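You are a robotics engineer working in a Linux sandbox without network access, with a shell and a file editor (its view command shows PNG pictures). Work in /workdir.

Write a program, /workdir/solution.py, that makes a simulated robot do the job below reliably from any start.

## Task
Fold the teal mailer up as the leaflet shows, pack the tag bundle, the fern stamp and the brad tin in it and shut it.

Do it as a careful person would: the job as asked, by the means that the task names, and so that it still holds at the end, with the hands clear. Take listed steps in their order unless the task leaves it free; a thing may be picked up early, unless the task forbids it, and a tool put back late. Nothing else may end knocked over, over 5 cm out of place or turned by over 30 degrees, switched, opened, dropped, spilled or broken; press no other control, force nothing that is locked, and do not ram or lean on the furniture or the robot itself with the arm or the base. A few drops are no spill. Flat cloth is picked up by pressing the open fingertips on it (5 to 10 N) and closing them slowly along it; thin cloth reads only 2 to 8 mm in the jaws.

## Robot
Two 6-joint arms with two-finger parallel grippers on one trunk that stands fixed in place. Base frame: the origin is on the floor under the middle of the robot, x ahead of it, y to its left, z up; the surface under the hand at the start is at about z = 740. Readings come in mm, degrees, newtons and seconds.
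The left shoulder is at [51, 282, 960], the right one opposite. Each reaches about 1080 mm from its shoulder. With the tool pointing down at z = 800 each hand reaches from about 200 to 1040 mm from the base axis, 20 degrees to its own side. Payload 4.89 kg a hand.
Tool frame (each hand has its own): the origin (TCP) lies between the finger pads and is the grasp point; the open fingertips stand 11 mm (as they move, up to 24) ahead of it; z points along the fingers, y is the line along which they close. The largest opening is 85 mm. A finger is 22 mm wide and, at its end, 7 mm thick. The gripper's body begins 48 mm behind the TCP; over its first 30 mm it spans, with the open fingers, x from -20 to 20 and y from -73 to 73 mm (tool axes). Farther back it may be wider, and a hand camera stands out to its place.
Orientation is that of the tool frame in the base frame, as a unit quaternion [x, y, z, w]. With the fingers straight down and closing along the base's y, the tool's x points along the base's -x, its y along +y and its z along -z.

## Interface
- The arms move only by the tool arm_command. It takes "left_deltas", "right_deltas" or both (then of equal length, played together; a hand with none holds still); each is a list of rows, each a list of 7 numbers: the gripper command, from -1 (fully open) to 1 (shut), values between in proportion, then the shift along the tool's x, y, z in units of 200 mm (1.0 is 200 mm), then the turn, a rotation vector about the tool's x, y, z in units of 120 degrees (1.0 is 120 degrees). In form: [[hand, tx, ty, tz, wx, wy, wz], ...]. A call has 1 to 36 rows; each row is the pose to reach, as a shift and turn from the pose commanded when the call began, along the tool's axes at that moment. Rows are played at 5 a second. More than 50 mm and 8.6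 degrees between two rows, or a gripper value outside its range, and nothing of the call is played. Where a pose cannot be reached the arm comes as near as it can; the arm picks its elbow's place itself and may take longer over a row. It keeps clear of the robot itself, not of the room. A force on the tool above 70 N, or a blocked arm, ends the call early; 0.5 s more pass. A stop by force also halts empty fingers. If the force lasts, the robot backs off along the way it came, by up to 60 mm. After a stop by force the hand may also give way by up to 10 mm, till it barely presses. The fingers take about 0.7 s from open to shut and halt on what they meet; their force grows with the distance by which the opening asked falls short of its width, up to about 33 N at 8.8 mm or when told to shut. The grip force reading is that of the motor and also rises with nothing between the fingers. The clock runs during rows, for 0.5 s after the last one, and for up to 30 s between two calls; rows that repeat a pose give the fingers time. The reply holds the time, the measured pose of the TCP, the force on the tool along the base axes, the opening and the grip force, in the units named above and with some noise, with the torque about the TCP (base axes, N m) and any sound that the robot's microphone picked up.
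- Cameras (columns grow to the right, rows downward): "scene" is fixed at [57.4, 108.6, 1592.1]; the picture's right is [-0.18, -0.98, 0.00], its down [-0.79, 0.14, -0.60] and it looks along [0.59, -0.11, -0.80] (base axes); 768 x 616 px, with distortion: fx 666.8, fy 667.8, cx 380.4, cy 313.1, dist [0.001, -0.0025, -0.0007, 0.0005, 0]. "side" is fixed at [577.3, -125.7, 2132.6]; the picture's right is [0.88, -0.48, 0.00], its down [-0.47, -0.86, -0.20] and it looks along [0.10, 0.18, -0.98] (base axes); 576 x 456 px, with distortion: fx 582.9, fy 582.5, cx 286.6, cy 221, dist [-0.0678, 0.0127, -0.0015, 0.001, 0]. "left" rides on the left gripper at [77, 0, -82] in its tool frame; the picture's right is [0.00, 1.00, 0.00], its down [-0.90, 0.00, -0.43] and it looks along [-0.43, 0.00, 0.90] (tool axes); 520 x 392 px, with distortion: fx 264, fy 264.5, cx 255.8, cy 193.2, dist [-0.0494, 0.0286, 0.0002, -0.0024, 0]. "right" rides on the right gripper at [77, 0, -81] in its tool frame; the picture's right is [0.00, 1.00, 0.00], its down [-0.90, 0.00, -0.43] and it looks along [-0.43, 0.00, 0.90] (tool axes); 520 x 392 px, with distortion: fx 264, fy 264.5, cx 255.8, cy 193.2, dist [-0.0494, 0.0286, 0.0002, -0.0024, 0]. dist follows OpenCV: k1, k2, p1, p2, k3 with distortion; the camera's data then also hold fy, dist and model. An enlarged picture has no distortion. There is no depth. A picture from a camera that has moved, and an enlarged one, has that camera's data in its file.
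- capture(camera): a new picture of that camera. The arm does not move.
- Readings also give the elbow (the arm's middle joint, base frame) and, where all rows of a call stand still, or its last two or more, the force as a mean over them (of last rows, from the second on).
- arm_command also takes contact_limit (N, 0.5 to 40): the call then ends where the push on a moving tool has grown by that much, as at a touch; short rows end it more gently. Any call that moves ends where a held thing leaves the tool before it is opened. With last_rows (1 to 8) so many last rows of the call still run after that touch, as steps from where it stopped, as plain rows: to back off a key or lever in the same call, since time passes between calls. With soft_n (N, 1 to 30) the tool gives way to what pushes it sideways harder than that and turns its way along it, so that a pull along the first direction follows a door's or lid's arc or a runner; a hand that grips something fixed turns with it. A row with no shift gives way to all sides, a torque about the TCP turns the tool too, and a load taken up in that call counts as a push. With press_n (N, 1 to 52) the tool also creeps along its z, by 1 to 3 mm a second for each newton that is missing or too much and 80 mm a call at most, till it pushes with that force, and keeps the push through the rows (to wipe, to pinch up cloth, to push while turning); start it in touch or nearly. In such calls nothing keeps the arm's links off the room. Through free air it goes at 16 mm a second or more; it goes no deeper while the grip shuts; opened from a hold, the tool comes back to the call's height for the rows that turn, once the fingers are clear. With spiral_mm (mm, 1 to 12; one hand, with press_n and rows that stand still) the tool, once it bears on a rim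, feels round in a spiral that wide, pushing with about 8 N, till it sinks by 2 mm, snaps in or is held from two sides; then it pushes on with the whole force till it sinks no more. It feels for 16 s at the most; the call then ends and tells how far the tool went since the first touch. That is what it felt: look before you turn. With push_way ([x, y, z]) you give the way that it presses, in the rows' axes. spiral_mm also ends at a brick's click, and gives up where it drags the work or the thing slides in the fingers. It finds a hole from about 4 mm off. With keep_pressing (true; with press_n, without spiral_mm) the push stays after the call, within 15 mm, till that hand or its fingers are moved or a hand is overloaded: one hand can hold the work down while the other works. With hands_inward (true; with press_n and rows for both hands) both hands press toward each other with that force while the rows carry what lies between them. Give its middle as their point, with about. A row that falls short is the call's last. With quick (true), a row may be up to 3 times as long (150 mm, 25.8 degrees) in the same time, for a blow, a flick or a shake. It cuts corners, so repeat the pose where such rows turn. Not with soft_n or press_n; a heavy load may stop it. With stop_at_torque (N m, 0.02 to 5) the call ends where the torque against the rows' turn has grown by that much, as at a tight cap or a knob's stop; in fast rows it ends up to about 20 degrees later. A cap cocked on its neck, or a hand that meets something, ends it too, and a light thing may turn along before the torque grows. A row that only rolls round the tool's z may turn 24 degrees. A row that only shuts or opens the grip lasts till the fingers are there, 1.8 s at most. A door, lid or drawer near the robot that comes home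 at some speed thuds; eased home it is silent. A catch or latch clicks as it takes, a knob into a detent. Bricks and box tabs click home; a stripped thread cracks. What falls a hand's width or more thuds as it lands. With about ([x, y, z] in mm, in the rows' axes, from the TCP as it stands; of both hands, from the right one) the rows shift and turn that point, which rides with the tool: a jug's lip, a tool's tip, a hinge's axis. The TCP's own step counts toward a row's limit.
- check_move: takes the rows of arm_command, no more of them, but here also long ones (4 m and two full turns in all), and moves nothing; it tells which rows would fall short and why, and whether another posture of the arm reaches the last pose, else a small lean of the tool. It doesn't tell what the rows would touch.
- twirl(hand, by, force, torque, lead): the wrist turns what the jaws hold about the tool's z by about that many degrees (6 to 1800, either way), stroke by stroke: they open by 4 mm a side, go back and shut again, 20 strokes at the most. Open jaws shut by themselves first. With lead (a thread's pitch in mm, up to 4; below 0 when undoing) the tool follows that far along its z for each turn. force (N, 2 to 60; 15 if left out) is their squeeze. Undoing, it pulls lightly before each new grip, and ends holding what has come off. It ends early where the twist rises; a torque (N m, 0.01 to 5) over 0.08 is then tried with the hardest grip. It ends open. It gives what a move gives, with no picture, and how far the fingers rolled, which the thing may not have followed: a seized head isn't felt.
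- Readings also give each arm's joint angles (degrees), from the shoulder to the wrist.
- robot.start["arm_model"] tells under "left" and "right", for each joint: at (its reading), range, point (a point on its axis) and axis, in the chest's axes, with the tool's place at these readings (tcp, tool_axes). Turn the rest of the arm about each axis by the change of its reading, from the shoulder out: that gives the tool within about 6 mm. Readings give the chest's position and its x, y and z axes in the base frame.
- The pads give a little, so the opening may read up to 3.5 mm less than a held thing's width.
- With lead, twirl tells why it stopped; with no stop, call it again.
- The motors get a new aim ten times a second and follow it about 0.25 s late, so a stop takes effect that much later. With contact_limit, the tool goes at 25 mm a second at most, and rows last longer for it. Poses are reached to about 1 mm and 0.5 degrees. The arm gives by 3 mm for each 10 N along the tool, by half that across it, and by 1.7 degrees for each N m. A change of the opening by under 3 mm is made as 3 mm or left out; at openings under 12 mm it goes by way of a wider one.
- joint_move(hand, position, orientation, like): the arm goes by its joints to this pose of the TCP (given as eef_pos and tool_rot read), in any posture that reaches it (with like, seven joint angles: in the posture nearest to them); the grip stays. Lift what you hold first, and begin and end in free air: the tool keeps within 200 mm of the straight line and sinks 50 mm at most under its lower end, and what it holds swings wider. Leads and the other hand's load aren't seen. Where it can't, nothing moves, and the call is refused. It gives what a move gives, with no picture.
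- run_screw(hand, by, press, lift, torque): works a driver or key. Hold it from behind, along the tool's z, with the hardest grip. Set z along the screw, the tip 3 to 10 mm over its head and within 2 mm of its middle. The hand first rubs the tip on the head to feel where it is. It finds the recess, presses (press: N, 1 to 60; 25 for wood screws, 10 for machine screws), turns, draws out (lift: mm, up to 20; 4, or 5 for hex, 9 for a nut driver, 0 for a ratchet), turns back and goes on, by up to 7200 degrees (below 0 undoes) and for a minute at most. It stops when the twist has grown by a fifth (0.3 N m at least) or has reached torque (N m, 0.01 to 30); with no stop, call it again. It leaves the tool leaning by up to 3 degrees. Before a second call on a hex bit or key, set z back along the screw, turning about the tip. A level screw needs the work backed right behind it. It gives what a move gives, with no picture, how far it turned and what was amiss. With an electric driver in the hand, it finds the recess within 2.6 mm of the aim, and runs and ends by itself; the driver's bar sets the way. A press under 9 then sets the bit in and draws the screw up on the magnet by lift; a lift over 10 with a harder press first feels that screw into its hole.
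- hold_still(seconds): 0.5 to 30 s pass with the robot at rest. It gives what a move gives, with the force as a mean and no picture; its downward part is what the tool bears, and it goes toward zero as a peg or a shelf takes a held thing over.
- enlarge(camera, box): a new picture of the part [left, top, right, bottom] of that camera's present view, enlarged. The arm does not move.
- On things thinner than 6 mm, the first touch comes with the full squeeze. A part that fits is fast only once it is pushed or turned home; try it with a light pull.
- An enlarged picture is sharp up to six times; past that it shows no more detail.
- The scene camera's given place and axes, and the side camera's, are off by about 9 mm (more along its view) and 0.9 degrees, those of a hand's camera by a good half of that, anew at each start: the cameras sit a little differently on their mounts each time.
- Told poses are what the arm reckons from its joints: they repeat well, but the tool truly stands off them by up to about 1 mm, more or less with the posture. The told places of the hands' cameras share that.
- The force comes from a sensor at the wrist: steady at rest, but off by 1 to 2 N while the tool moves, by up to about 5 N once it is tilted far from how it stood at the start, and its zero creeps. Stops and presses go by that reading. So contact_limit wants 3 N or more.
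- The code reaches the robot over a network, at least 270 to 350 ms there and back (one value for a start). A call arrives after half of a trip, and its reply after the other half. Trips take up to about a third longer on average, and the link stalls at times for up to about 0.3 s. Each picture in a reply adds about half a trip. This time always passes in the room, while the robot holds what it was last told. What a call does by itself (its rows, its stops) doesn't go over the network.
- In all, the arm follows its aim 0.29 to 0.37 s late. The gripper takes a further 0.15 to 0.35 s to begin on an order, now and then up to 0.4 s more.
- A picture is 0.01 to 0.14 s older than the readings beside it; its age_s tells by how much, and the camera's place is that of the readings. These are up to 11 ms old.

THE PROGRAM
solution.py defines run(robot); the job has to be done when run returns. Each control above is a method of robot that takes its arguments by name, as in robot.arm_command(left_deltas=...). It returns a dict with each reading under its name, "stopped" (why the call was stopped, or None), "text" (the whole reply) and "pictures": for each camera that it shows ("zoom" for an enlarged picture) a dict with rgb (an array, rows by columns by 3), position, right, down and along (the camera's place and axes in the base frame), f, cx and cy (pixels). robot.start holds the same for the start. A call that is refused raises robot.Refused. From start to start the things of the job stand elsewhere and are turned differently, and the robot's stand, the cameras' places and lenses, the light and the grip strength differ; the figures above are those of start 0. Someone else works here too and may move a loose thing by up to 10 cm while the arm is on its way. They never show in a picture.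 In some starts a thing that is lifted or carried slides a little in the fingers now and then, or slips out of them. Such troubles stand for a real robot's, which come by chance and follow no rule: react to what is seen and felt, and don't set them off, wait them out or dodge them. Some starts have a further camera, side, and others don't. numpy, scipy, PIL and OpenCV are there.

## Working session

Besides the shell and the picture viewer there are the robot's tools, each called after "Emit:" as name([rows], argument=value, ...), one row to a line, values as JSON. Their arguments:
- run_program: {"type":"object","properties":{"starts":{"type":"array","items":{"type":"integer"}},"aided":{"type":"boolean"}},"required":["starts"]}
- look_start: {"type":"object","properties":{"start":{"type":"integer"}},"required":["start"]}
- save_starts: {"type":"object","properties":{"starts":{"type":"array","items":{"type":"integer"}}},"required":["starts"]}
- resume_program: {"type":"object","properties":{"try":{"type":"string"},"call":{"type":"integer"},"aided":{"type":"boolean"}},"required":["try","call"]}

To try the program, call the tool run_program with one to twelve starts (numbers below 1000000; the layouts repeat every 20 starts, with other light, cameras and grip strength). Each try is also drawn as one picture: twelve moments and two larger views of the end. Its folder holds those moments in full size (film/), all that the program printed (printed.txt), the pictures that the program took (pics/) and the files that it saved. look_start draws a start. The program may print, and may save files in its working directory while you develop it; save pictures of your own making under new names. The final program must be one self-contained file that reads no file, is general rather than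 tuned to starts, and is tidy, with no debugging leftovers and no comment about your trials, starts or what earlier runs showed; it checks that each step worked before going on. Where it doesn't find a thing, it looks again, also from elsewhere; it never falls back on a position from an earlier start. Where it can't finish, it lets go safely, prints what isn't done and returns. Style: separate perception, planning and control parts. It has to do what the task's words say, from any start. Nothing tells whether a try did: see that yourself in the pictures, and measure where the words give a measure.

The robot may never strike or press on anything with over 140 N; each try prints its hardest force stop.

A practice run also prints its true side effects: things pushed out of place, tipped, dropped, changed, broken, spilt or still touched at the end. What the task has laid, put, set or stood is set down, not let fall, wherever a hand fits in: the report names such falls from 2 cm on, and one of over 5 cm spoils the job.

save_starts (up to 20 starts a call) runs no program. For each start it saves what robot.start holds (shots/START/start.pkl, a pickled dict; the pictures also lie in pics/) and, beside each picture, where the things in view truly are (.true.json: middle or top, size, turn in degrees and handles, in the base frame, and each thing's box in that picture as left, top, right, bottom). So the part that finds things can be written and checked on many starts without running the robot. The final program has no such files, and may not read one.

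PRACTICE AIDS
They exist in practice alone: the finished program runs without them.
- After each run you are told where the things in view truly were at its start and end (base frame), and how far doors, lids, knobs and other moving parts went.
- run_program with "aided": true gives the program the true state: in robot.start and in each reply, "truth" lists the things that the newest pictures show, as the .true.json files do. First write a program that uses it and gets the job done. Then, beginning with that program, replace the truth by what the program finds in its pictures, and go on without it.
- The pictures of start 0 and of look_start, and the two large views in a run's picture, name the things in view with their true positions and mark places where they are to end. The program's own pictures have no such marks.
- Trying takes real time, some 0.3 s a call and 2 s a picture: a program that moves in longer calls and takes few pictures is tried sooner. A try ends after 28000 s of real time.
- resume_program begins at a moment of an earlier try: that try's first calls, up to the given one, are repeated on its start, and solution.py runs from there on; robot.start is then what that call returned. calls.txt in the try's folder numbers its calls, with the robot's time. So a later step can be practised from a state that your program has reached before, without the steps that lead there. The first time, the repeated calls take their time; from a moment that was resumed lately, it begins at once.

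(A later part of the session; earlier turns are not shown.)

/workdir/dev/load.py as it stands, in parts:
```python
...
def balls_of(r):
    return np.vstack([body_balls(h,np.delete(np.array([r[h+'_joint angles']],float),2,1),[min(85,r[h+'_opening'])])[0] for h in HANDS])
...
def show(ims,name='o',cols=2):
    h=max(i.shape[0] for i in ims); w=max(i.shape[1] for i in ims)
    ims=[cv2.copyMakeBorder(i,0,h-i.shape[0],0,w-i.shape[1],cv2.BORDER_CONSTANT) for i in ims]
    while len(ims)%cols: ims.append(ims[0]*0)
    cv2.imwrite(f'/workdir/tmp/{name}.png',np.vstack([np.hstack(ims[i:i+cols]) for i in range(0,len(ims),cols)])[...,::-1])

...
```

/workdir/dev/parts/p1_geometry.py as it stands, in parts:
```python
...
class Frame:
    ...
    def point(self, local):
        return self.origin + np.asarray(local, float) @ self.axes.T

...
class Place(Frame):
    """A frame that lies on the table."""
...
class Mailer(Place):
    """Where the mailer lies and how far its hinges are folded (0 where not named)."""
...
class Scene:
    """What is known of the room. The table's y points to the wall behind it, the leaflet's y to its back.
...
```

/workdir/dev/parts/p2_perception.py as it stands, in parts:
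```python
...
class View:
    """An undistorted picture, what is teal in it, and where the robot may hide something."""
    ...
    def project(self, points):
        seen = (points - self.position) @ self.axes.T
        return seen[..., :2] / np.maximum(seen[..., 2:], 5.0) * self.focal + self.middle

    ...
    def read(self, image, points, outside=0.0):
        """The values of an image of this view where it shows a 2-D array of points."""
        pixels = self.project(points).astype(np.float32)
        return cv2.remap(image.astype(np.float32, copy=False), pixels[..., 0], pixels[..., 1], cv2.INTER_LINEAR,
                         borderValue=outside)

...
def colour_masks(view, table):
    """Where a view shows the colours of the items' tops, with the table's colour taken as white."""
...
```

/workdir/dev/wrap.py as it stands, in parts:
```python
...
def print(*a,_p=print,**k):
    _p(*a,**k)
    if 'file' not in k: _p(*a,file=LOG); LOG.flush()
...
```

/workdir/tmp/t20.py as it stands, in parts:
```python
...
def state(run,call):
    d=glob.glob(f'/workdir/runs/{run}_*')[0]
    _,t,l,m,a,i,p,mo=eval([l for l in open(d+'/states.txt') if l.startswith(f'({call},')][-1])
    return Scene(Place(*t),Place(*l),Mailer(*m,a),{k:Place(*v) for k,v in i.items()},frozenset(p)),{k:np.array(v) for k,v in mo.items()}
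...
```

```bash
cd /workdir; cat dev/parts/p5_job.py
```

```text
# ======================================================================================
# The job
# ======================================================================================

class Lost(Exception):
    """The job cannot go on."""


class Job:
    """Looks, plans the next step, does it and looks again, till no step is left."""

    def __init__(self, robot):
        self.arms = Arms(robot)
        self.eyes = Eyes(robot, self.arms)
        self.scene = Scene()
        self.rng = np.random.default_rng(0)
        self.first_views = [self.eyes.view(camera, robot.start) for camera in robot.start["pictures"]]

    @property
    def mailer(self):
        return self.scene.mailer

    def note(self, **facts):
        self.scene = replace(self.scene, **facts)

    # ---- moving through free air

    def route(self, hand, goal):
        arms = self.arms
        arms.settle(hand)
        return plan_route(self.scene, hand, arms.aim[hand], goal, arms.balls(other(hand)), arms.load[hand], self.rng)

    def travel(self, hand, goal):
        route = self.route(hand, goal)
        if route is None:
            raise Trouble(f"no free way for the {hand} hand")
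        self.follow(hand, route)

    def follow(self, hand, route):
        self.arms.move(hand, *route, step=45, pause=1)
        self.arms.settle(hand)
        if np.linalg.norm(self.arms.aim[hand].position - route[-1].position) > 10:
            raise Trouble(f"the {hand} hand fell short of its goal")

    def arrange(self, goals):
        """Bring both hands to their goals, in whichever order the way is free."""
        for hand in goals:
            if route := self.route(hand, goals[hand]):
                self.follow(hand, route)
                return self.travel(other(hand), goals[other(hand)])
        self.travel("right", rest_poses()["right"])
        for hand in HANDS:
            self.travel(hand, goals[hand])

    def let_go(self, hand):
        """Let go of the card and lift the hand off it."""
        arms = self.arms
        if arms.aim[hand].opening < 10 and arms.opening(hand) > 1:
            arms.grip(hand, 28)
        pose = arms.aim[hand]
        way = unit(UP - pose.axes[:, 2]) if pose.opening < 30 else UP
        for rise in (90, 60, 30):
            goal = pose.moved(way * rise)
            if pose.position[2] < TABLE_Z + 140 and joint_slack(inverse_kinematics(hand, [goal]))[0] > 0:
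                arms.move(hand, pose.moved(way * 6), goal, step=25)
                break
        arms.settle(hand)

    # ---- looking

    def survey(self):
        """Find the mailer and the room, and learn from the flat blank how the cameras sit."""
        eyes = self.eyes
        for ahead, aside in ((380, 380), (450, 250), (300, 550)):
            self.arrange(rest_poses(ahead, aside))
            views = eyes.look()
            mailer = search_mailer(views, Mailer(550, 0, 0), 560, 180)
            mailer = fit_mailer(views, mailer, (), eyes.mounts, [*HANDS, *eyes.fixed], (16, 10, 5, 3))
            if overlap(views, mailer) < 0.85:
                eyes.mounts.clear()
                continue
            self.find_room(views + self.first_views, mailer)
            for roll, flip, distance in ((90, 1, 340), (90, -1, 260), (0, 1, 300)):
                self.arrange(plan_lookouts(self.scene, roll, [flip], distance))
                views += eyes.look(HANDS)
            mailer = fit_mailer(views, mailer, (), eyes.mounts, [*HANDS, *eyes.fixed], (10, 5, 3, 2))
            if min(overlap([view], mailer) for view in views[-6:]) > 0.9:
                self.find_room(views + self.first_views, mailer)
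                self.note(items={name: self.find_loose(name, views) for name in ITEMS})
                return
        raise Lost("the mailer was not found")

    def find_room(self, views, mailer):
        for view in views:
            view.mount(self.eyes.mounts[view.camera])
        table = self.scene.table
        table = find_table(views, table, 80, 6) if table else find_table(views, Place(mailer.x, mailer.y, -90), 400, 90)
        self.note(mailer=mailer, table=table, leaflet=find_leaflet(views, table))

    def find_loose(self, name, views):
        """Where an item lies on the table; if these views do not show it, a hand looks from other places."""
        table = self.scene.table
        for x in (None, 200, 0, -200):
            if x is not None:
                spot = Mailer(0, 0, 0).at(table.place(x, -120, 0))
                plan = plan_pair(self.scene, [Lookout(spot, flip, azimuth, 0, 350) for azimuth in (-90, -135, 180, -45)
                                              for flip in FLIPS], standbys(self.mailer), [self.mailer], floor=BARE)
                if plan.work:
                    self.take_places(plan)
                views = self.eyes.look()
            place = name in self.scene.items and find_item(views, self.scene, name, self.scene.items[name], 18)
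            if place := place or find_item(views, self.scene, name, table, 500):
                self.note(items={**self.scene.items, name: place})
                return place
        raise Lost(f"the {name} was not found")

    def locate(self, views, hinges=()):
        """Measure the mailer's place and some of its hinges; if it is not about where it was, search for it."""
        mailer = fit_mailer(views, self.mailer, hinges)
        if overlap(views, mailer) < 0.88:
            found = search_mailer(views, self.mailer, 144, 48)
            if found.distance(mailer) > 10 and overlap(views, found) > overlap(views, mailer):
                mailer = fit_mailer(views, found, hinges)
        self.note(mailer=self.mailer.at(mailer).folded({name: mailer.angle(name) for name in hinges}))

    def inspect(self, outcomes):
        """Look the work over from both sides; `outcomes` lists the angles that the last step may have left."""
        self.arrange(plan_lookouts(self.scene))
        views = self.eyes.look()
        self.note(mailer=likeliest(views, [self.mailer.folded(angles) for angles in outcomes]))
        self.locate(views, outcomes[0])
        for name in self.scene.items:
            if self.mailer.angle("back") > 80 and (place := find_item(views, self.scene, name, self.mailer, 54, CARD)):
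                self.scene = replace(self.scene.without(name), packed=self.scene.packed | {name})
            else:
                self.find_loose(name, views)

    def aimed(self, grip):
        """Look again from close by, and set a grip to where the mailer now lies."""
        self.locate(self.eyes.look())
        if self.mailer.distance(grip.mailer) > 25:
            raise Trouble("the mailer has moved")
        return replace(grip, mailer=self.mailer)

    # ---- the steps

    def take_places(self, plan):
        self.arrange({plan.hand: plan.work.key_poses()[0], other(plan.hand): plan.hold.key_poses()[0]})

    def hold_down(self, plan):
        """Put the holding hand on the mailer, and return the working hand's grip for where it then lies."""
        hand, hold = other(plan.hand), self.aimed(plan.hold)
        if isinstance(hold, Pinch):
            self.arms.move(hand, hold.pose(30), step=20)
            pinch(self.arms, hand, 6, 13)
        else:
            self.arms.move(hand, hold.pose(12), hold.pose(4), step=25)
            self.arms.press(hand, hold.force)
        return self.aimed(plan.work)

    def fold_flap(self, plan):
        flap, front = self.hold_down(plan), isinstance(plan.step, FrontWall)
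        if max(flap.mailer.angle(name) for name in plan.step.result) < 10:
            pry_flap(self.arms, plan.hand, flap, 8, 33 if front else 42, rigid=True)
        else:
            self.arms.move(plan.hand, flap.scoop(flap.length + 12, 60), flap.scoop(flap.length + 12, 6))
        crease_flap(self.arms, plan.hand, flap, 15 if front else 0)

    def fold_by_fork(self, plan):
        fork, ear = self.hold_down(plan), isinstance(plan.step, FrontEar)
        turn_fork(self.arms, plan.hand, fork, 15 if ear else 0)
        if ear:
            right_front_wall(self.arms, plan.hand, fork)
        leave_fork(self.arms, plan.hand, fork)

    def fold_back_wall(self, plan):
        raise_back_wall(self.arms, plan.hand, self.hold_down(plan))
        hand = other(plan.hand)
        self.let_go(hand)
        self.note(mailer=self.mailer.folded({"back": 89}))
        side = SideGrip.on(self.mailer, plan.step.side)
        self.travel(hand, side.key_poses()[0])
        self.roll_in(hand, self.aimed(side))

    def fold_side_wall(self, plan):
        self.roll_in(plan.hand, self.hold_down(plan))

    def roll_in(self, hand, side):
        arms, clicks = self.arms, self.arms.clicks
        if self.mailer.angle(("outer", side.side)) < 15:
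            pry_flap(arms, hand, side, 4.5, 42, rigid=False)
            raise_side_flap(arms, hand, side)
            self.note(mailer=self.mailer.folded(side_wall(side.side, RAISED)))
        else:
            self.travel(hand, side.upright(235, 110, OPEN))
        side = self.aimed(side)
        roll_side_wall(arms, hand, side)
        seat_side_wall(arms, hand, side)
        if arms.clicks == clicks:
            nudge_front_wall(arms, hand, side)
            seat_side_wall(arms, hand, side)
        if arms.clicks == clicks:
            raise Trouble("the side wall's tab did not click home")

    def crease_wing(self, plan):
        squeeze_wing(self.arms, plan.hand, self.hold_down(plan))

    def shut(self, plan):
        shut_lid(self.arms, plan.hand, self.hold_down(plan))

    def slide(self, plan):
        arms, hand, slide = self.arms, plan.hand, self.aimed(plan.work)
        arms.move(hand, slide.pose(32), step=20)
        pinch(arms, hand, 1, 6)
        arms.move(hand, *slide.along(0)[1:], step=10, pause=1)
        self.note(mailer=self.mailer.at(slide.places[-1]))

    def pack(self, plan):
        arms, hand, grip, name = self.arms, plan.hand, plan.work, plan.step.name
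        item, planned = ITEMS[name], self.scene.items[name]
        seen = find_item(self.eyes.look([hand]), self.scene, name, planned, 18)
        if not seen:
            raise Trouble(f"the {name} has moved")
        twist = 0 if item.round else wrap(2 * (seen.yaw - planned.yaw)) / 2
        grip = replace(grip, pick=Place(seen.x, seen.y, grip.pick.yaw + twist))
        take_item(arms, hand, grip)
        self.scene, arms.load[hand] = self.scene.without(name), sum(item.size[:2]) - grip.width
        try:
            arms.move(hand, grip.taking(90, grip.tight), step=20)
            self.put_in(hand, grip)
        except Trouble:
            self.put_back(hand, grip)
            raise
        finally:
            arms.load[hand] = 0
            self.note(items={**self.scene.items, name: seen})

    def put_in(self, hand, grip):
        arms = self.arms
        self.travel(hand, grip.putting(90, grip.tight))
        grip = self.aimed(grip)
        arms.move(hand, grip.putting(82, grip.tight))
        if not holds_item(arms, hand, grip):
            raise Trouble(f"the {grip.name} slipped out of the fingers")
        if set_down(arms, hand, grip.putting(0, grip.tight)) > 10:
            arms.move(hand, grip.putting(90, grip.tight), step=20)
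            raise Trouble(f"the {grip.name} met something on its way into the tray")
        arms.load[hand] = 0
        arms.grip(hand, grip.loose)
        arms.move(hand, grip.putting(90, grip.loose), step=20)
        if ITEMS[grip.name].spot[2]:
            shove_item(arms, hand, grip)

    def put_back(self, hand, grip):
        """Set an item that is still in the fingers down where it was taken from."""
        arms = self.arms
        if arms.load[hand] and holds_item(arms, hand, grip):
            self.travel(hand, grip.taking(90, grip.tight))
            set_down(arms, hand, grip.taking(0, grip.tight))
            arms.load[hand] = 0
            arms.grip(hand, grip.wide)

    def do(self, plan):
        routine = {FrontWall: self.fold_flap, BackEar: self.fold_flap, FrontEar: self.fold_by_fork,
                   BackWall: self.fold_back_wall, SideWall: self.fold_side_wall, Pack: self.pack,
                   Wing: self.fold_by_fork, WingCrease: self.crease_wing, Tuck: self.fold_by_fork,
                   Shut: self.shut}.get(type(plan.step), self.slide)
        try:
            self.take_places(plan)
            routine(plan)
        except Trouble as trouble:
            print(f"trouble with '{plan.step or 'slide the mailer'}': {trouble}")
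        for hand in (plan.hand, other(plan.hand)):
            self.let_go(hand)
        self.inspect(plan.step.outcomes() if plan.step else [{}])

    def work(self):
        attempts = Counter()
        while due_stages(self.scene):
            plan = plan_next(self.scene, self.rng)
            if plan.slack < BARE:
                raise Lost("there is no room for the next step")
            attempts[str(plan.step)] += 1
            if attempts[str(plan.step)] > (4 if plan.step else 12):
                raise Lost(f"'{plan.step}' keeps failing")
            self.do(plan)


def run(robot):
    job = Job(robot)
    try:
        job.survey()
        job.work()
        print("The mailer is folded, packed and shut.")
    except (Lost, Trouble, robot.Refused) as reason:
        print(f"Stopped: {reason}. Not done:", "; ".join(str(stage[0]) for stage in due_stages(job.scene)))
```

```bash
cd /workdir; sed -n 400,448p dev/parts/p1_geometry.py; sed -n 1,55p dev/parts/p2_perception.py; cat tmp/t20.py; cat dev/load.py; cat dev/last.sh; cat dev/x2.py; cat tmp/t13.py
```

```text
    """Tool positions and axes, and balls (x, y, z, radius) that cover the arm, one set a row of joints."""
    along, across = arm_plane(joints[:, 0])
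    lift, bend, wrist_bend, tilt, roll = (joints[:, k, None] for k in range(1, 6))
    elbow = SHOULDER + UPPER_ARM * (sin(lift) * along + cos(lift) * UP)
    wrist1 = elbow + FOREARM * (sin(lift + bend) * along + cos(lift + bend) * UP)
    pitch = lift + bend - wrist_bend
    drop = along * cos(pitch) - UP * sin(pitch)
    z = across * cos(tilt) - (UP * cos(pitch) + along * sin(pitch)) * sin(tilt)
    x = -drop * cos(roll) - np.cross(z, drop) * sin(roll)
    wrist2 = wrist1 + WRIST_OFFSET * across
    wrist3 = wrist2 + WRIST_DROP * drop
    links = [(SHOULDER + 138 * across, elbow + 138 * across, 58, 6), (elbow + 150 * across, elbow, 58, 3),
             (elbow + 7 * across, wrist1 + 7 * across, 42, 8), (wrist1 - 15 * across, wrist2, 42, 4),
             (wrist2 - 20 * drop, wrist3, 42, 4), (wrist3 - 20 * z, wrist3 + 100 * z, 42, 4)]
    mirror = MIRROR if hand == "left" else np.ones(3)
    centres = np.concatenate([np.linspace(a, b, n, axis=1) for a, b, _, n in links], 1) * mirror
    radii = np.broadcast_to(np.concatenate([np.full(n, r) for _, _, r, n in links]), centres.shape[:2])
    x, z = x * mirror, z * mirror
    return (wrist3 * mirror + TOOL_LENGTH * z, np.stack([x, np.cross(z, x), z], -1),
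            np.concatenate([centres, radii[..., None]], -1))


FINGER_BALLS = 14


def hand_balls(opening, load):
    """Balls in the tool frame that cover the hand and a held thing that is `load` long.

    The last FINGER_BALLS cover that thing, the fingers and their links.
    """
    tip, half, spread = finger_reach(opening), opening / 2, opening / OPEN
    balls = [(0, 0, -120, 40), (78, 0, -97, 25), (52, 0, -114, 13), (-38, 0, -104, 20)]
    for s in SIDES:
        balls += [(0, s * (half + 4), tip - 9, 10), (0, s * (half + 6), tip - 26, 12),
                  (0, s * (half + 17), tip - 48, 15), (0, s * (38 + 20 * spread), -45 - 10 * spread, 16),
                  (0, s * (48 + 9 * spread), -65 - 12 * spread, 17), (0, s * 20, -75, 24),
                  (s * (load / 2 - 18), 0, 12, 22) if load else balls[0]]
    return np.array(balls, float)


def body_balls(hand, joints, openings, load=0):
    """Balls that cover arm and hand, one set a row of joints."""
    position, axes, arm = forward_kinematics(hand, joints)
    shapes = {opening: hand_balls(opening, load) for opening in set(openings)}
    balls = np.array([shapes[opening] for opening in openings])
    balls[..., :3] = balls[..., :3] @ axes.transpose(0, 2, 1) + position[:, None]
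    return np.concatenate([arm, balls], 1)


# ======================================================================================
# Perception
# ======================================================================================

class View:
    """An undistorted picture, what is teal in it, and where the robot may hide something."""

    def __init__(self, camera, picture, robot_balls, mounts):
        self.camera = camera
        self.focal = np.array([picture["f"], picture.get("fy", picture["f"])], float)
        self.middle = np.array([picture["cx"], picture["cy"]], float)
        lens = np.array([[self.focal[0], 0, self.middle[0]], [0, self.focal[1], self.middle[1]], [0, 0, 1]])
        self.height, self.width = picture["rgb"].shape[:2]
        maps = cv2.initUndistortRectifyMap(lens, np.array(picture.get("dist", np.zeros(5)), float), None, lens,
                                           (self.width, self.height), cv2.CV_32FC1)
        self.rgb = cv2.remap(np.ascontiguousarray(picture["rgb"]), *maps, cv2.INTER_LINEAR,
                             borderMode=cv2.BORDER_REPLICATE).astype(np.float32)
        self.told_position = np.array(picture["position"], float)
        self.told_axes = np.array([picture["right"], picture["down"], picture["along"]], float)
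        self.mount(mounts.get(camera, np.zeros(6)))
        red, green, blue = cv2.split(cv2.GaussianBlur(self.rgb, (0, 0), 0.8))
        self.greenness = green - red
        self.teal = (green > 1.3 * red + 4) & (blue < 1.15 * green) & (blue > 0.65 * green)
        self.hidden = self.cover(robot_balls) & ~self.teal

    def mount(self, error):
        """Correct the camera's told place by a turn and a shift in its own frame."""
        self.axes = Rotation.from_rotvec(np.radians(error[:3])).as_matrix() @ self.told_axes
        self.position = self.told_position + error[3:] @ self.told_axes

    def project(self, points):
        seen = (points - self.position) @ self.axes.T
        return seen[..., :2] / np.maximum(seen[..., 2:], 5.0) * self.focal + self.middle

    def back_project(self, pixels, z):
        """The points at height z that pixels show."""
        flat = (np.asarray(pixels, float) - self.middle) / self.focal
        rays = np.concatenate([flat, np.ones_like(flat[..., :1])], -1) @ self.axes
        return self.position + rays * (z - self.position[2]) / np.minimum(rays[..., 2:], -1e-3)

    def shows(self, pixels, border=0):
        return ((pixels >= border) & (pixels <= np.array([self.width, self.height]) - 1 - border)).all(-1)

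    def sample(self, image, pixels, order=0):
        return ndimage.map_coordinates(image, [pixels[..., 1], pixels[..., 0]], order=order, mode="nearest")

    def fill(self, polygons):
        mask = np.zeros((self.height, self.width), np.uint8)
        for polygon in polygons:
            corners = np.clip(self.project(polygon), -2e4, 2e4) * 16
            cv2.fillConvexPoly(mask, cv2.convexHull(corners.astype(np.int32)), 1, shift=4)
        return mask > 0

    def cover(self, balls):
        """The part of the picture that balls cover, with a margin."""
exec(open('/workdir/dev/load.py').read())
def state(run,call):
    d=glob.glob(f'/workdir/runs/{run}_*')[0]
    _,t,l,m,a,i,p,mo=eval([l for l in open(d+'/states.txt') if l.startswith(f'({call},')][-1])
    return Scene(Place(*t),Place(*l),Mailer(*m,a),{k:Place(*v) for k,v in i.items()},frozenset(p)),{k:np.array(v) for k,v in mo.items()}
def views_at(run,call,mounts,n=4):
    d=glob.glob(f'/workdir/runs/{run}_*')[0]; V_=[];T={}
    for c in range(call-n+1,call+1):
        if not os.path.exists(f'{d}/c{c:04d}.pkl'): continue
        r=pickle.load(open(f'{d}/c{c:04d}.pkl','rb'))
        for cam,p in r['pictures'].items(): V_.append(View(cam,p,balls_of(r),mounts))
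        t=r.get('truth',[]); t=t['things'] if isinstance(t,dict) else t
        T.update({x['name']:x for x in t})
    return V_,T
def short(n): return n[0].upper() if isinstance(n,str) else ''.join(w[0] for w in n[0].split())+'LR'[n[1]>0]
def cmp(m,M): return f"err {M.local(m.origin)[:2]} {wrap(m.yaw-M.yaw):.2f} "+' '.join(f'{short(n)}={m.angle(n):.0f}/{M.angles.get(n,np.nan):.0f}' for n in m.angles if abs(m.angle(n))>2)
import glob,pickle,json,time,sys,os
for f in sorted(glob.glob('/workdir/dev/parts/p*.py')): exec(compile(open(f).read(),f,'exec'))
np.set_printoptions(precision=2,suppress=True,linewidth=200)
def start(n): return pickle.load(open(f'/workdir/shots/{n}/start.pkl','rb'))
def truth(n):
    T={}
    for c in ('left','right','side','scene'):
        f=f'/workdir/shots/{n}/pics/000_{c}.true.json'
        if os.path.exists(f): T.update({x['name']:x for x in json.load(open(f))['things']})
    return T
def balls_of(r):
    return np.vstack([body_balls(h,np.delete(np.array([r[h+'_joint angles']],float),2,1),[min(85,r[h+'_opening'])])[0] for h in HANDS])
def truemailer(T):
    A=[];B=[]
    ref={'teal mailer':(0,0),'teal mailer front wall':(0,-51.5),'teal mailer back wall':(0,51.5),'teal mailer left outer wall':(-88.2,0),'teal mailer right outer wall':(88.2,0)}
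    flat=all(abs(t.get('now',0))<1 for t in T.values())
    if flat: ref.update({'teal mailer lid':(0,118.5),'teal mailer tuck flap':(0,218.3),'teal mailer left inner wall':(-162.1,0),'teal mailer right inner wall':(162.1,0),'teal mailer left wall top':(-155.2,0),'teal mailer right wall top':(155.2,0)})
    for k,p in ref.items():
        if k in T: A.append(p); B.append(T[k].get('pivot',T[k]['centre'])[:2])
    A=np.array(A,float);B=np.array(B,float)
    ax=[np.degrees(np.arctan2(T[k]['axis'][1],T[k]['axis'][0]))+d for k,d in (('teal mailer back wall',0),('teal mailer front wall',180),('teal mailer left outer wall',-90),('teal mailer right outer wall',90)) if k in T]
    if 'teal mailer' in T: ax.append(T['teal mailer']['yaw'])
    yaw=ax[0]+np.mean([wrap(a-ax[0]) for a in ax])
    if len(A)>3:
        a=A-A.mean(0);b=B-B.mean(0); y2=np.degrees(np.arctan2((a[:,0]*b[:,1]-a[:,1]*b[:,0]).sum(),(a*b).sum())); yaw+=wrap(y2-yaw)*(0.9 if flat else 0.6)
    c=(B-A@turn(UP,yaw)[:2,:2].T).mean(0)
    N={'front wall':'front','back wall':'back','lid':'lid','tuck flap':'tuck'}
    for s,n in ((-1,'left'),(1,'right')): N.update({n+' front ear':('front ear',s),n+' back ear':('back ear',s),n+' lid wing':('wing',s),n+' outer wall':('outer',s),n+' wall top':('top',s),n+' inner wall':('inner',s)})
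    return Mailer(c[0],c[1],yaw,{v:T['teal mailer '+k]['now'] for k,v in N.items() if 'teal mailer '+k in T})
def overlay(view,mailer,scale=2,matches=None):
    im=cv2.resize(np.clip(view.rgb*np.where(view.hidden,.6,1)[...,None]+view.hidden[...,None]*np.array([50,0,0]),0,255).astype(np.uint8),None,fx=scale,fy=scale,interpolation=cv2.INTER_CUBIC)
    fr=mailer.panels; fc=near_faces(view,mailer)
    for n,F in fr.items():
        p=(np.clip(view.project(F.point(OUTLINES[n]+fc[n])),-1e4,1e4)+.5)*scale-.5
        cv2.polylines(im,[(p*16).astype(np.int32)],True,(255,255,0),1,cv2.LINE_AA,4)
    for n,l,nr,f in matches or []:
        p=view.project(fr[n].point(l)); p=p+(f-dot(p,nr))[:,None]*nr
        for q in (p+.5)*scale-.5: cv2.circle(im,(int(q[0]*16),int(q[1]*16)),20,(255,0,0),-1,cv2.LINE_AA,4)
    return im
def show(ims,name='o',cols=2):
    h=max(i.shape[0] for i in ims); w=max(i.shape[1] for i in ims)
    ims=[cv2.copyMakeBorder(i,0,h-i.shape[0],0,w-i.shape[1],cv2.BORDER_CONSTANT) for i in ims]
    while len(ims)%cols: ims.append(ims[0]*0)
    cv2.imwrite(f'/workdir/tmp/{name}.png',np.vstack([np.hstack(ims[i:i+cols]) for i in range(0,len(ims),cols)])[...,::-1])

def topview(view,place,half,step,z=0):
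    t=np.arange(-half,half+step/2,step); x,y=np.meshgrid(t,t[::-1])
    return np.ascontiguousarray(np.clip(view.read(view.rgb,place.point(np.stack([x,y,x*0+z],-1))),0,255).astype(np.uint8))
#!/bin/bash
cd /workdir; R=$(ls -d runs/* | tail -1); echo $R; cat $R/log.txt; tail -8 $R/printed.txt
def run(robot):
    job=begin(robot); arms=job.arms
    try:
      for rnd in range(2):
        for name in ITEMS:
            plan=plan_step(job.scene,[Pack(1,name)]); job.doing='pack '+name; log(name,plan.hand,round(plan.slack))
            if plan.slack<3: continue
            hand,grip=plan.hand,plan.work
            try:
                job.take_places(plan); planned=job.scene.items[name]
                seen=find_item(job.eyes.look([hand]),job.scene,name,planned,18); T=job.p.T[name]
                log('  seen',seen and seen.origin[:2]-T['centre'][:2],seen and round(wrap(seen.yaw-T['yaw'])),T['centre'],T['tilt'])
                if not seen: raise Trouble('moved')
                twist = 0 if ITEMS[name].round else wrap(2 * (seen.yaw - planned.yaw)) / 2
                grip = replace(grip, pick=Place(seen.x, seen.y, grip.pick.yaw + twist))
                take_item(arms,hand,grip); sc=job.scene; job.scene=sc.without(name); arms.load[hand]=60
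                def rel(tag):
                    P=arms.measured(hand); T=job.p.T[name]; log('  ',tag,job.p.n,(np.array(T['centre'])-P.position)@P.axes,T['tilt'],arms.opening(hand),T['centre'][2])
                try:
                    rel('gripped'); arms.move(hand,grip.taking(90,grip.tight),step=20); rel('lifted')
                    job.travel(hand,grip.putting(90,grip.tight)); job.eyes.look([hand]); rel('over'); arms.wait(3); rel('waited')
                    set_down(arms,hand,grip.putting(20,grip.tight)); rel('lowered'); arms.move(hand,grip.putting(90,grip.tight),step=20)
                    job.put_back(hand,grip); rel('back')
                finally: arms.load[hand]=0; job.scene=sc
            except Trouble as t:
                log('  TROUBLE',t); job.eyes.look(); log('  ',job.p.T[name])
            job.let_go(hand); job.arrange(plan_lookouts(job.scene)); v=job.eyes.look(); job.locate(v)
            for n in ITEMS: job.find_loose(n,v)
      job.report('end')
    except Exception as e: log(traceback.format_exc()[-500:])
exec(open('/workdir/tmp/t11.py').read().split("def steps")[0])
for n in map(int,sys.argv[1:]):
    sc=scene_of(n); t=time.time(); rng=np.random.default_rng(0); o=[]
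    for i in range(30):
        if not due_stages(sc): break
        p=plan_next(sc,rng)
        if p.slack<BARE: o.append('FAIL '+str(due_stages(sc)[0][0])+f' {p.slack:.0f}'); break
        if p.step is None:
            sc=replace(sc,mailer=sc.mailer.at(p.work.places[-1])); l=sc.table.local(sc.mailer.origin)
            o.append(f'[{l[0]+435:.0f},{l[1]+265:.0f},{wrap(sc.mailer.yaw-sc.table.yaw):.0f}]')
        else:
            sc=p.step.after(sc); o.append(''.join(c for c in type(p.step).__name__ if c.isupper())+('+' if p.step.side>0 else '-')+p.hand[0]+('' if p.slack>=GOOD else f'({p.slack:.0f})'))
    print(n,' '.join(o),round(time.time()-t),'s',flush=True)
```

```bash
cd /workdir; ls runs | tail -12; ls runs/051_start26; cat runs/051_start26/log.txt; cat runs/051_start24/log.txt
```

```text
045_start13
046_start13
047_start13
048_start13
049_start13
050_start13
051_start21
051_start22
051_start23
051_start24
051_start25
051_start26
c0003.pkl
c0004.pkl
c0005.pkl
c0006.pkl
c0009.pkl
c0010.pkl
c0015.pkl
c0016.pkl
c0020.pkl
c0021.pkl
c0026.pkl
c0032.pkl
c0043.pkl
c0044.pkl
c0045.pkl
c0046.pkl
c0050.pkl
c0051.pkl
c0052.pkl
c0053.pkl
c0054.pkl
c0059.pkl
c0060.pkl
c0061.pkl
c0062.pkl
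c0066.pkl
c0072.pkl
c0083.pkl
c0084.pkl
c0085.pkl
c0086.pkl
c0090.pkl
c0096.pkl
c0107.pkl
c0108.pkl
c0109.pkl
c0110.pkl
c0114.pkl
c0115.pkl
c0116.pkl
c0117.pkl
c0118.pkl
c0123.pkl
c0124.pkl
c0125.pkl
c0126.pkl
c0130.pkl
c0136.pkl
c0147.pkl
c0148.pkl
c0149.pkl
c0150.pkl
calls.txt
film
film.png
log.txt
pics
printed.txt
solution.py
states.txt
survey #21 t=91 err [0.3 0.4] 0.1 
   mounts {'left': array([-0.1,  0.5,  0. , -4.9, -6.9,  3.5]), 'right': array([-0.6, -0.7, -0.4,  2.7, -2. ,  2.5]), 'scene': array([-0.3, -0.1,  0. ,  3. , -6. , -9.6]), 'side': array([  0.1,   0. ,   0. ,   2.8,   2.3, -10.2])}
tag bundle right 30
  seen [-1.2 -0.1] 0 [918.0, -214.0, 748.0] 0
   gripped 29 [-1.7 -0.1 19.9] 0 44.2 748.0
   lifted 30 [-1.6  1.  19.7] 0 44.2 838.0
   over 32 [-1.1  0.1 23.7] 2 44.2 836.0
   waited 33 [-0.9  0.2 23.6] 2 44.2 836.0
   lowered 34 [-0.3  0.9 23.7] 1 44.2 764.0
   #37 STOP stopped in row 19 (right hand): the force on the tool changed by as much as was asked; the commanded pose now 
   back 38 [ 0.1  0.4 25. ] 0 62.1 748.0
fern stamp right 29
  seen None None [774.0, -119.0, 748.0] 0
  TROUBLE moved
   {'name': 'fern stamp', 'centre': [774.0, -119.0, 748.0], 'size': [46.0, 32.0, 17.0], 'yaw': -18.0, 'tilt': 0, 'foot_top_z': [740.0, 757.0]}
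brad tin right 30
  seen [ 0.8 -0.1] 96 [704.0, -171.0, 748.0] 0
   gripped 69 [ 0.2  1.  18.1] 0 44.2 748.0
   lifted 70 [ 0.   0.7 17.3] 0 44.2 838.0
   over 72 [-0.   0.3 18.1] 1 44.2 841.0
   waited 73 [ 0.1  0.4 18. ] 1 44.2 841.0
   lowered 74 [ 1.   0.2 18.2] 1 44.2 768.0
   #77 STOP stopped in row 19 (right hand): the force on the tool changed by as much as was asked; the commanded pose now 
   back 78 [ 0.4  0.7 17.8] 0 62.4 748.0
tag bundle right 30
  seen [-2.2 -0.6] 0 [918.0, -214.0, 748.0] 0
   gripped 93 [-2.1 -0.6 20.3] 0 44.2 748.0
   lifted 94 [-2.1  0.1 20.3] 0 44.2 837.0
   over 96 [-1.5 -0.6 19.7] 1 44.2 842.0
   waited 97 [-1.8 -0.2 19.6] 1 44.2 842.0
   lowered 98 [-1.9 -0.1 20.2] 1 44.2 768.0
   #101 STOP stopped in row 19 (right hand): the force on the tool changed by as much as was asked; the commanded pose now 
   back 102 [-2.7 -0.2 20.3] 0 62.1 748.0
fern stamp right 28
  seen None None [774.0, -119.0, 748.0] 0
  TROUBLE moved
   {'name': 'fern stamp', 'centre': [774.0, -119.0, 748.0], 'size': [46.0, 32.0, 17.0], 'yaw': -18.0, 'tilt': 0, 'foot_top_z': [740.0, 757.0]}
brad tin right 30
  seen [ 0.3 -0.1] 96 [704.0, -171.0, 748.0] 0
   gripped 133 [-0.6  0.4 18. ] 0 44.2 748.0
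   lifted 134 [-0.7  0.3 18.4] 0 44.2 837.0
   over 136 [-1.2 -0.3 18.4] 0 44.2 840.0
   waited 137 [-1.1 -0.1 18.4] 0 44.2 840.0
   lowered 138 [-0.9  0.7 18.5] 1 44.2 768.0
   #141 STOP stopped in row 19 (right hand): the force on the tool changed by as much as was asked; the commanded pose now 
   back 142 [-0.7  0.7 18.1] 0 62.4 748.0
end #150 t=540 err [0.3 0.3] 0.1 
survey #21 t=91 err [ 0.9 -0.6] -0.3 
   mounts {'left': array([ 0.2,  0.2,  0.4,  1.2, -2.6, -0.9]), 'right': array([ 0.2, -0.5,  0.1, -2.3,  2.2, 12. ]), 'scene': array([  0.5,   0.2,   1.2,   1.4,   1.8, -16.6]), 'side': array([ 0.1, -0.4,  0.1, -3. ,  1.2,  1.4])}
tag bundle right 18
  seen [1.2 1.8] 0 [404.0, -516.0, 748.0] 0
   gripped 28 [-2.2 -0.4 18.5] 0 43.9 748.0
   lifted 29 [-2.8  0.1 18.3] 0 43.9 838.0
   over 31 [-1.5 -0.2 19. ] 0 43.9 840.0
   waited 32 [-1.5 -0.1 19. ] 0 43.9 840.0
   lowered 33 [-2.4  0.2 18.9] 0 43.9 770.0
   #36 STOP stopped in row 19 (right hand): the force on the tool changed by as much as was asked; the commanded pose now 
   back 37 [-2.   0.1 18.6] 0 61.6 748.0
fern stamp right 13
  seen [-1.3 -0.7] 4 [359.0, -612.0, 748.0] 0
  TROUBLE the fingers missed the fern stamp
   {'name': 'fern stamp', 'centre': [288.0, -614.0, 748.0], 'size': [46.0, 32.0, 17.0], 'yaw': -35.0, 'tilt': 0, 'foot_top_z': [740.0, 757.0]}
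brad tin right 18
  seen [ 0.2 -0.7] -15 [308.0, -544.0, 748.0] 0
   gripped 74 [ 1.1 -0.1 16.9] 0 43.9 748.0
   lifted 75 [ 1.4 -0.3 16.7] 0 43.9 838.0
   over 77 [ 1.3  0.1 16.7] 0 43.9 841.0
   waited 78 [ 1.3  0.2 16.7] 0 43.9 841.0
   lowered 79 [ 1.2  0.5 17.2] 0 43.9 769.0
   #82 STOP stopped in row 19 (right hand): the force on the tool changed by as much as was asked; the commanded pose now 
   back 83 [ 0.8 -0.8 17.1] 0 62.5 748.0
tag bundle right 18
  seen [-0.3  1.3] 1 [405.0, -515.0, 748.0] 0
   gripped 98 [-1.8  0.1 19.9] 0 43.9 748.0
   lifted 99 [-2.3  0.2 19.9] 0 43.9 838.0
   over 101 [-1.5 -0.3 19.7] 0 43.9 840.0
   waited 102 [-1.5 -0.2 19.8] 0 43.9 840.0
   lowered 103 [-1.2 -0.2 19.4] 0 43.9 769.0
   #106 STOP stopped in row 19 (right hand): the force on the tool changed by as much as was asked; the commanded pose now 
   back 107 [-2.3  0.2 20.1] 0 61.9 748.0
fern stamp right 13
  seen [-2.3 -1.2] -180 [288.0, -614.0, 748.0] 0
   gripped 123 [-3.   0.1 20.4] 0 46.1 749.0
   lifted 124 [-2.5  0.1 21.4] 0 46.1 838.0
   over 126 [-2.  -0.1 20.4] 0 46.1 841.0
   waited 127 [-2.  -0.  20.4] 0 46.1 841.0
   #128 right hand out of reach, approached as far as the arm can: row 12 (row 12: the arm would meet the robot's body; short by 8.0 mm and 0.0 degrees)
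      gap 135.3 40 25 [41.8, -10.9, 0.0, 117.9, 132.3, 80.6, 160.3] [12.8, 8.4, 0.0, 159.0, 188.7, 85.0, -12.8]
   lowered 128 [-1.7 -0.4 21.3] 0 46.1 791.0
   #131 STOP stopped in row 19 (right hand): the force on the tool changed by as much as was asked; the commanded pose now 
   back 132 [-2.8  0.1 21.8] 0 63.5 748.0
brad tin right 18
  seen [0.7 0.3] -15 [309.0, -543.0, 748.0] 0
   gripped 150 [-0.5  0.5 17.6] 0 43.9 748.0
   lifted 151 [ 0.2  0.  17. ] 0 43.9 838.0
   over 153 [ 0.2  0.3 18.1] 0 43.9 839.0
   waited 154 [ 0.1  0.4 18. ] 0 43.9 839.0
   lowered 155 [ 0.3 -0.3 17.9] 0 43.9 768.0
   #158 STOP stopped in row 19 (right hand): the force on the tool changed by as much as was asked; the commanded pose now 
   back 159 [ 0.1  0.2 17.4] 0 62.5 748.0
end #169 t=683 err [ 1.  -0.7] -0.3 
```

```bash
cd /workdir; cat > tmp/t30.py <<'E'
exec(open('/workdir/tmp/t20.py').read())
sc,mo=state('051_start26'[:3]+'',21) if False else (None,None)
d='/workdir/runs/051_start26'
_,t,l,m,a,i,p,mo=eval(open(d+'/states.txt').readline())
sc=Scene(Place(*t),Place(*l),Mailer(*m,a),{k:Place(*v) for k,v in i.items()},frozenset(p)); mo={k:np.array(v) for k,v in mo.items()}
print(sc.items)
r=pickle.load(open(d+'/c0050.pkl','rb'))
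for cam,p in r['pictures'].items():
    v=View(cam,p,balls_of(r),mo)
    ms=colour_masks(v,sc.table)
    pl=sc.items['fern stamp']
    px=v.project(pl.point((0,0,17))).astype(int); print(cam,px,v.rgb[px[1]-3:px[1]+3,px[0]-3:px[0]+3].mean((0,1)))
    show([v.rgb.astype(np.uint8),(np.dstack([ms['pink'],ms['buff'],ms['purple']])*255).astype(np.uint8)])
E
python3 tmp/t30.py
```

```text
{'tag bundle': Place(x=917.77, y=-214.09, yaw=-37.0), 'fern stamp': Place(x=772.77, y=-119.59, yaw=163.0), 'brad tin': Place(x=704.27, y=-171.59, yaw=-45.0)}
right [248 145] [104.67  82.53  52.31]
```

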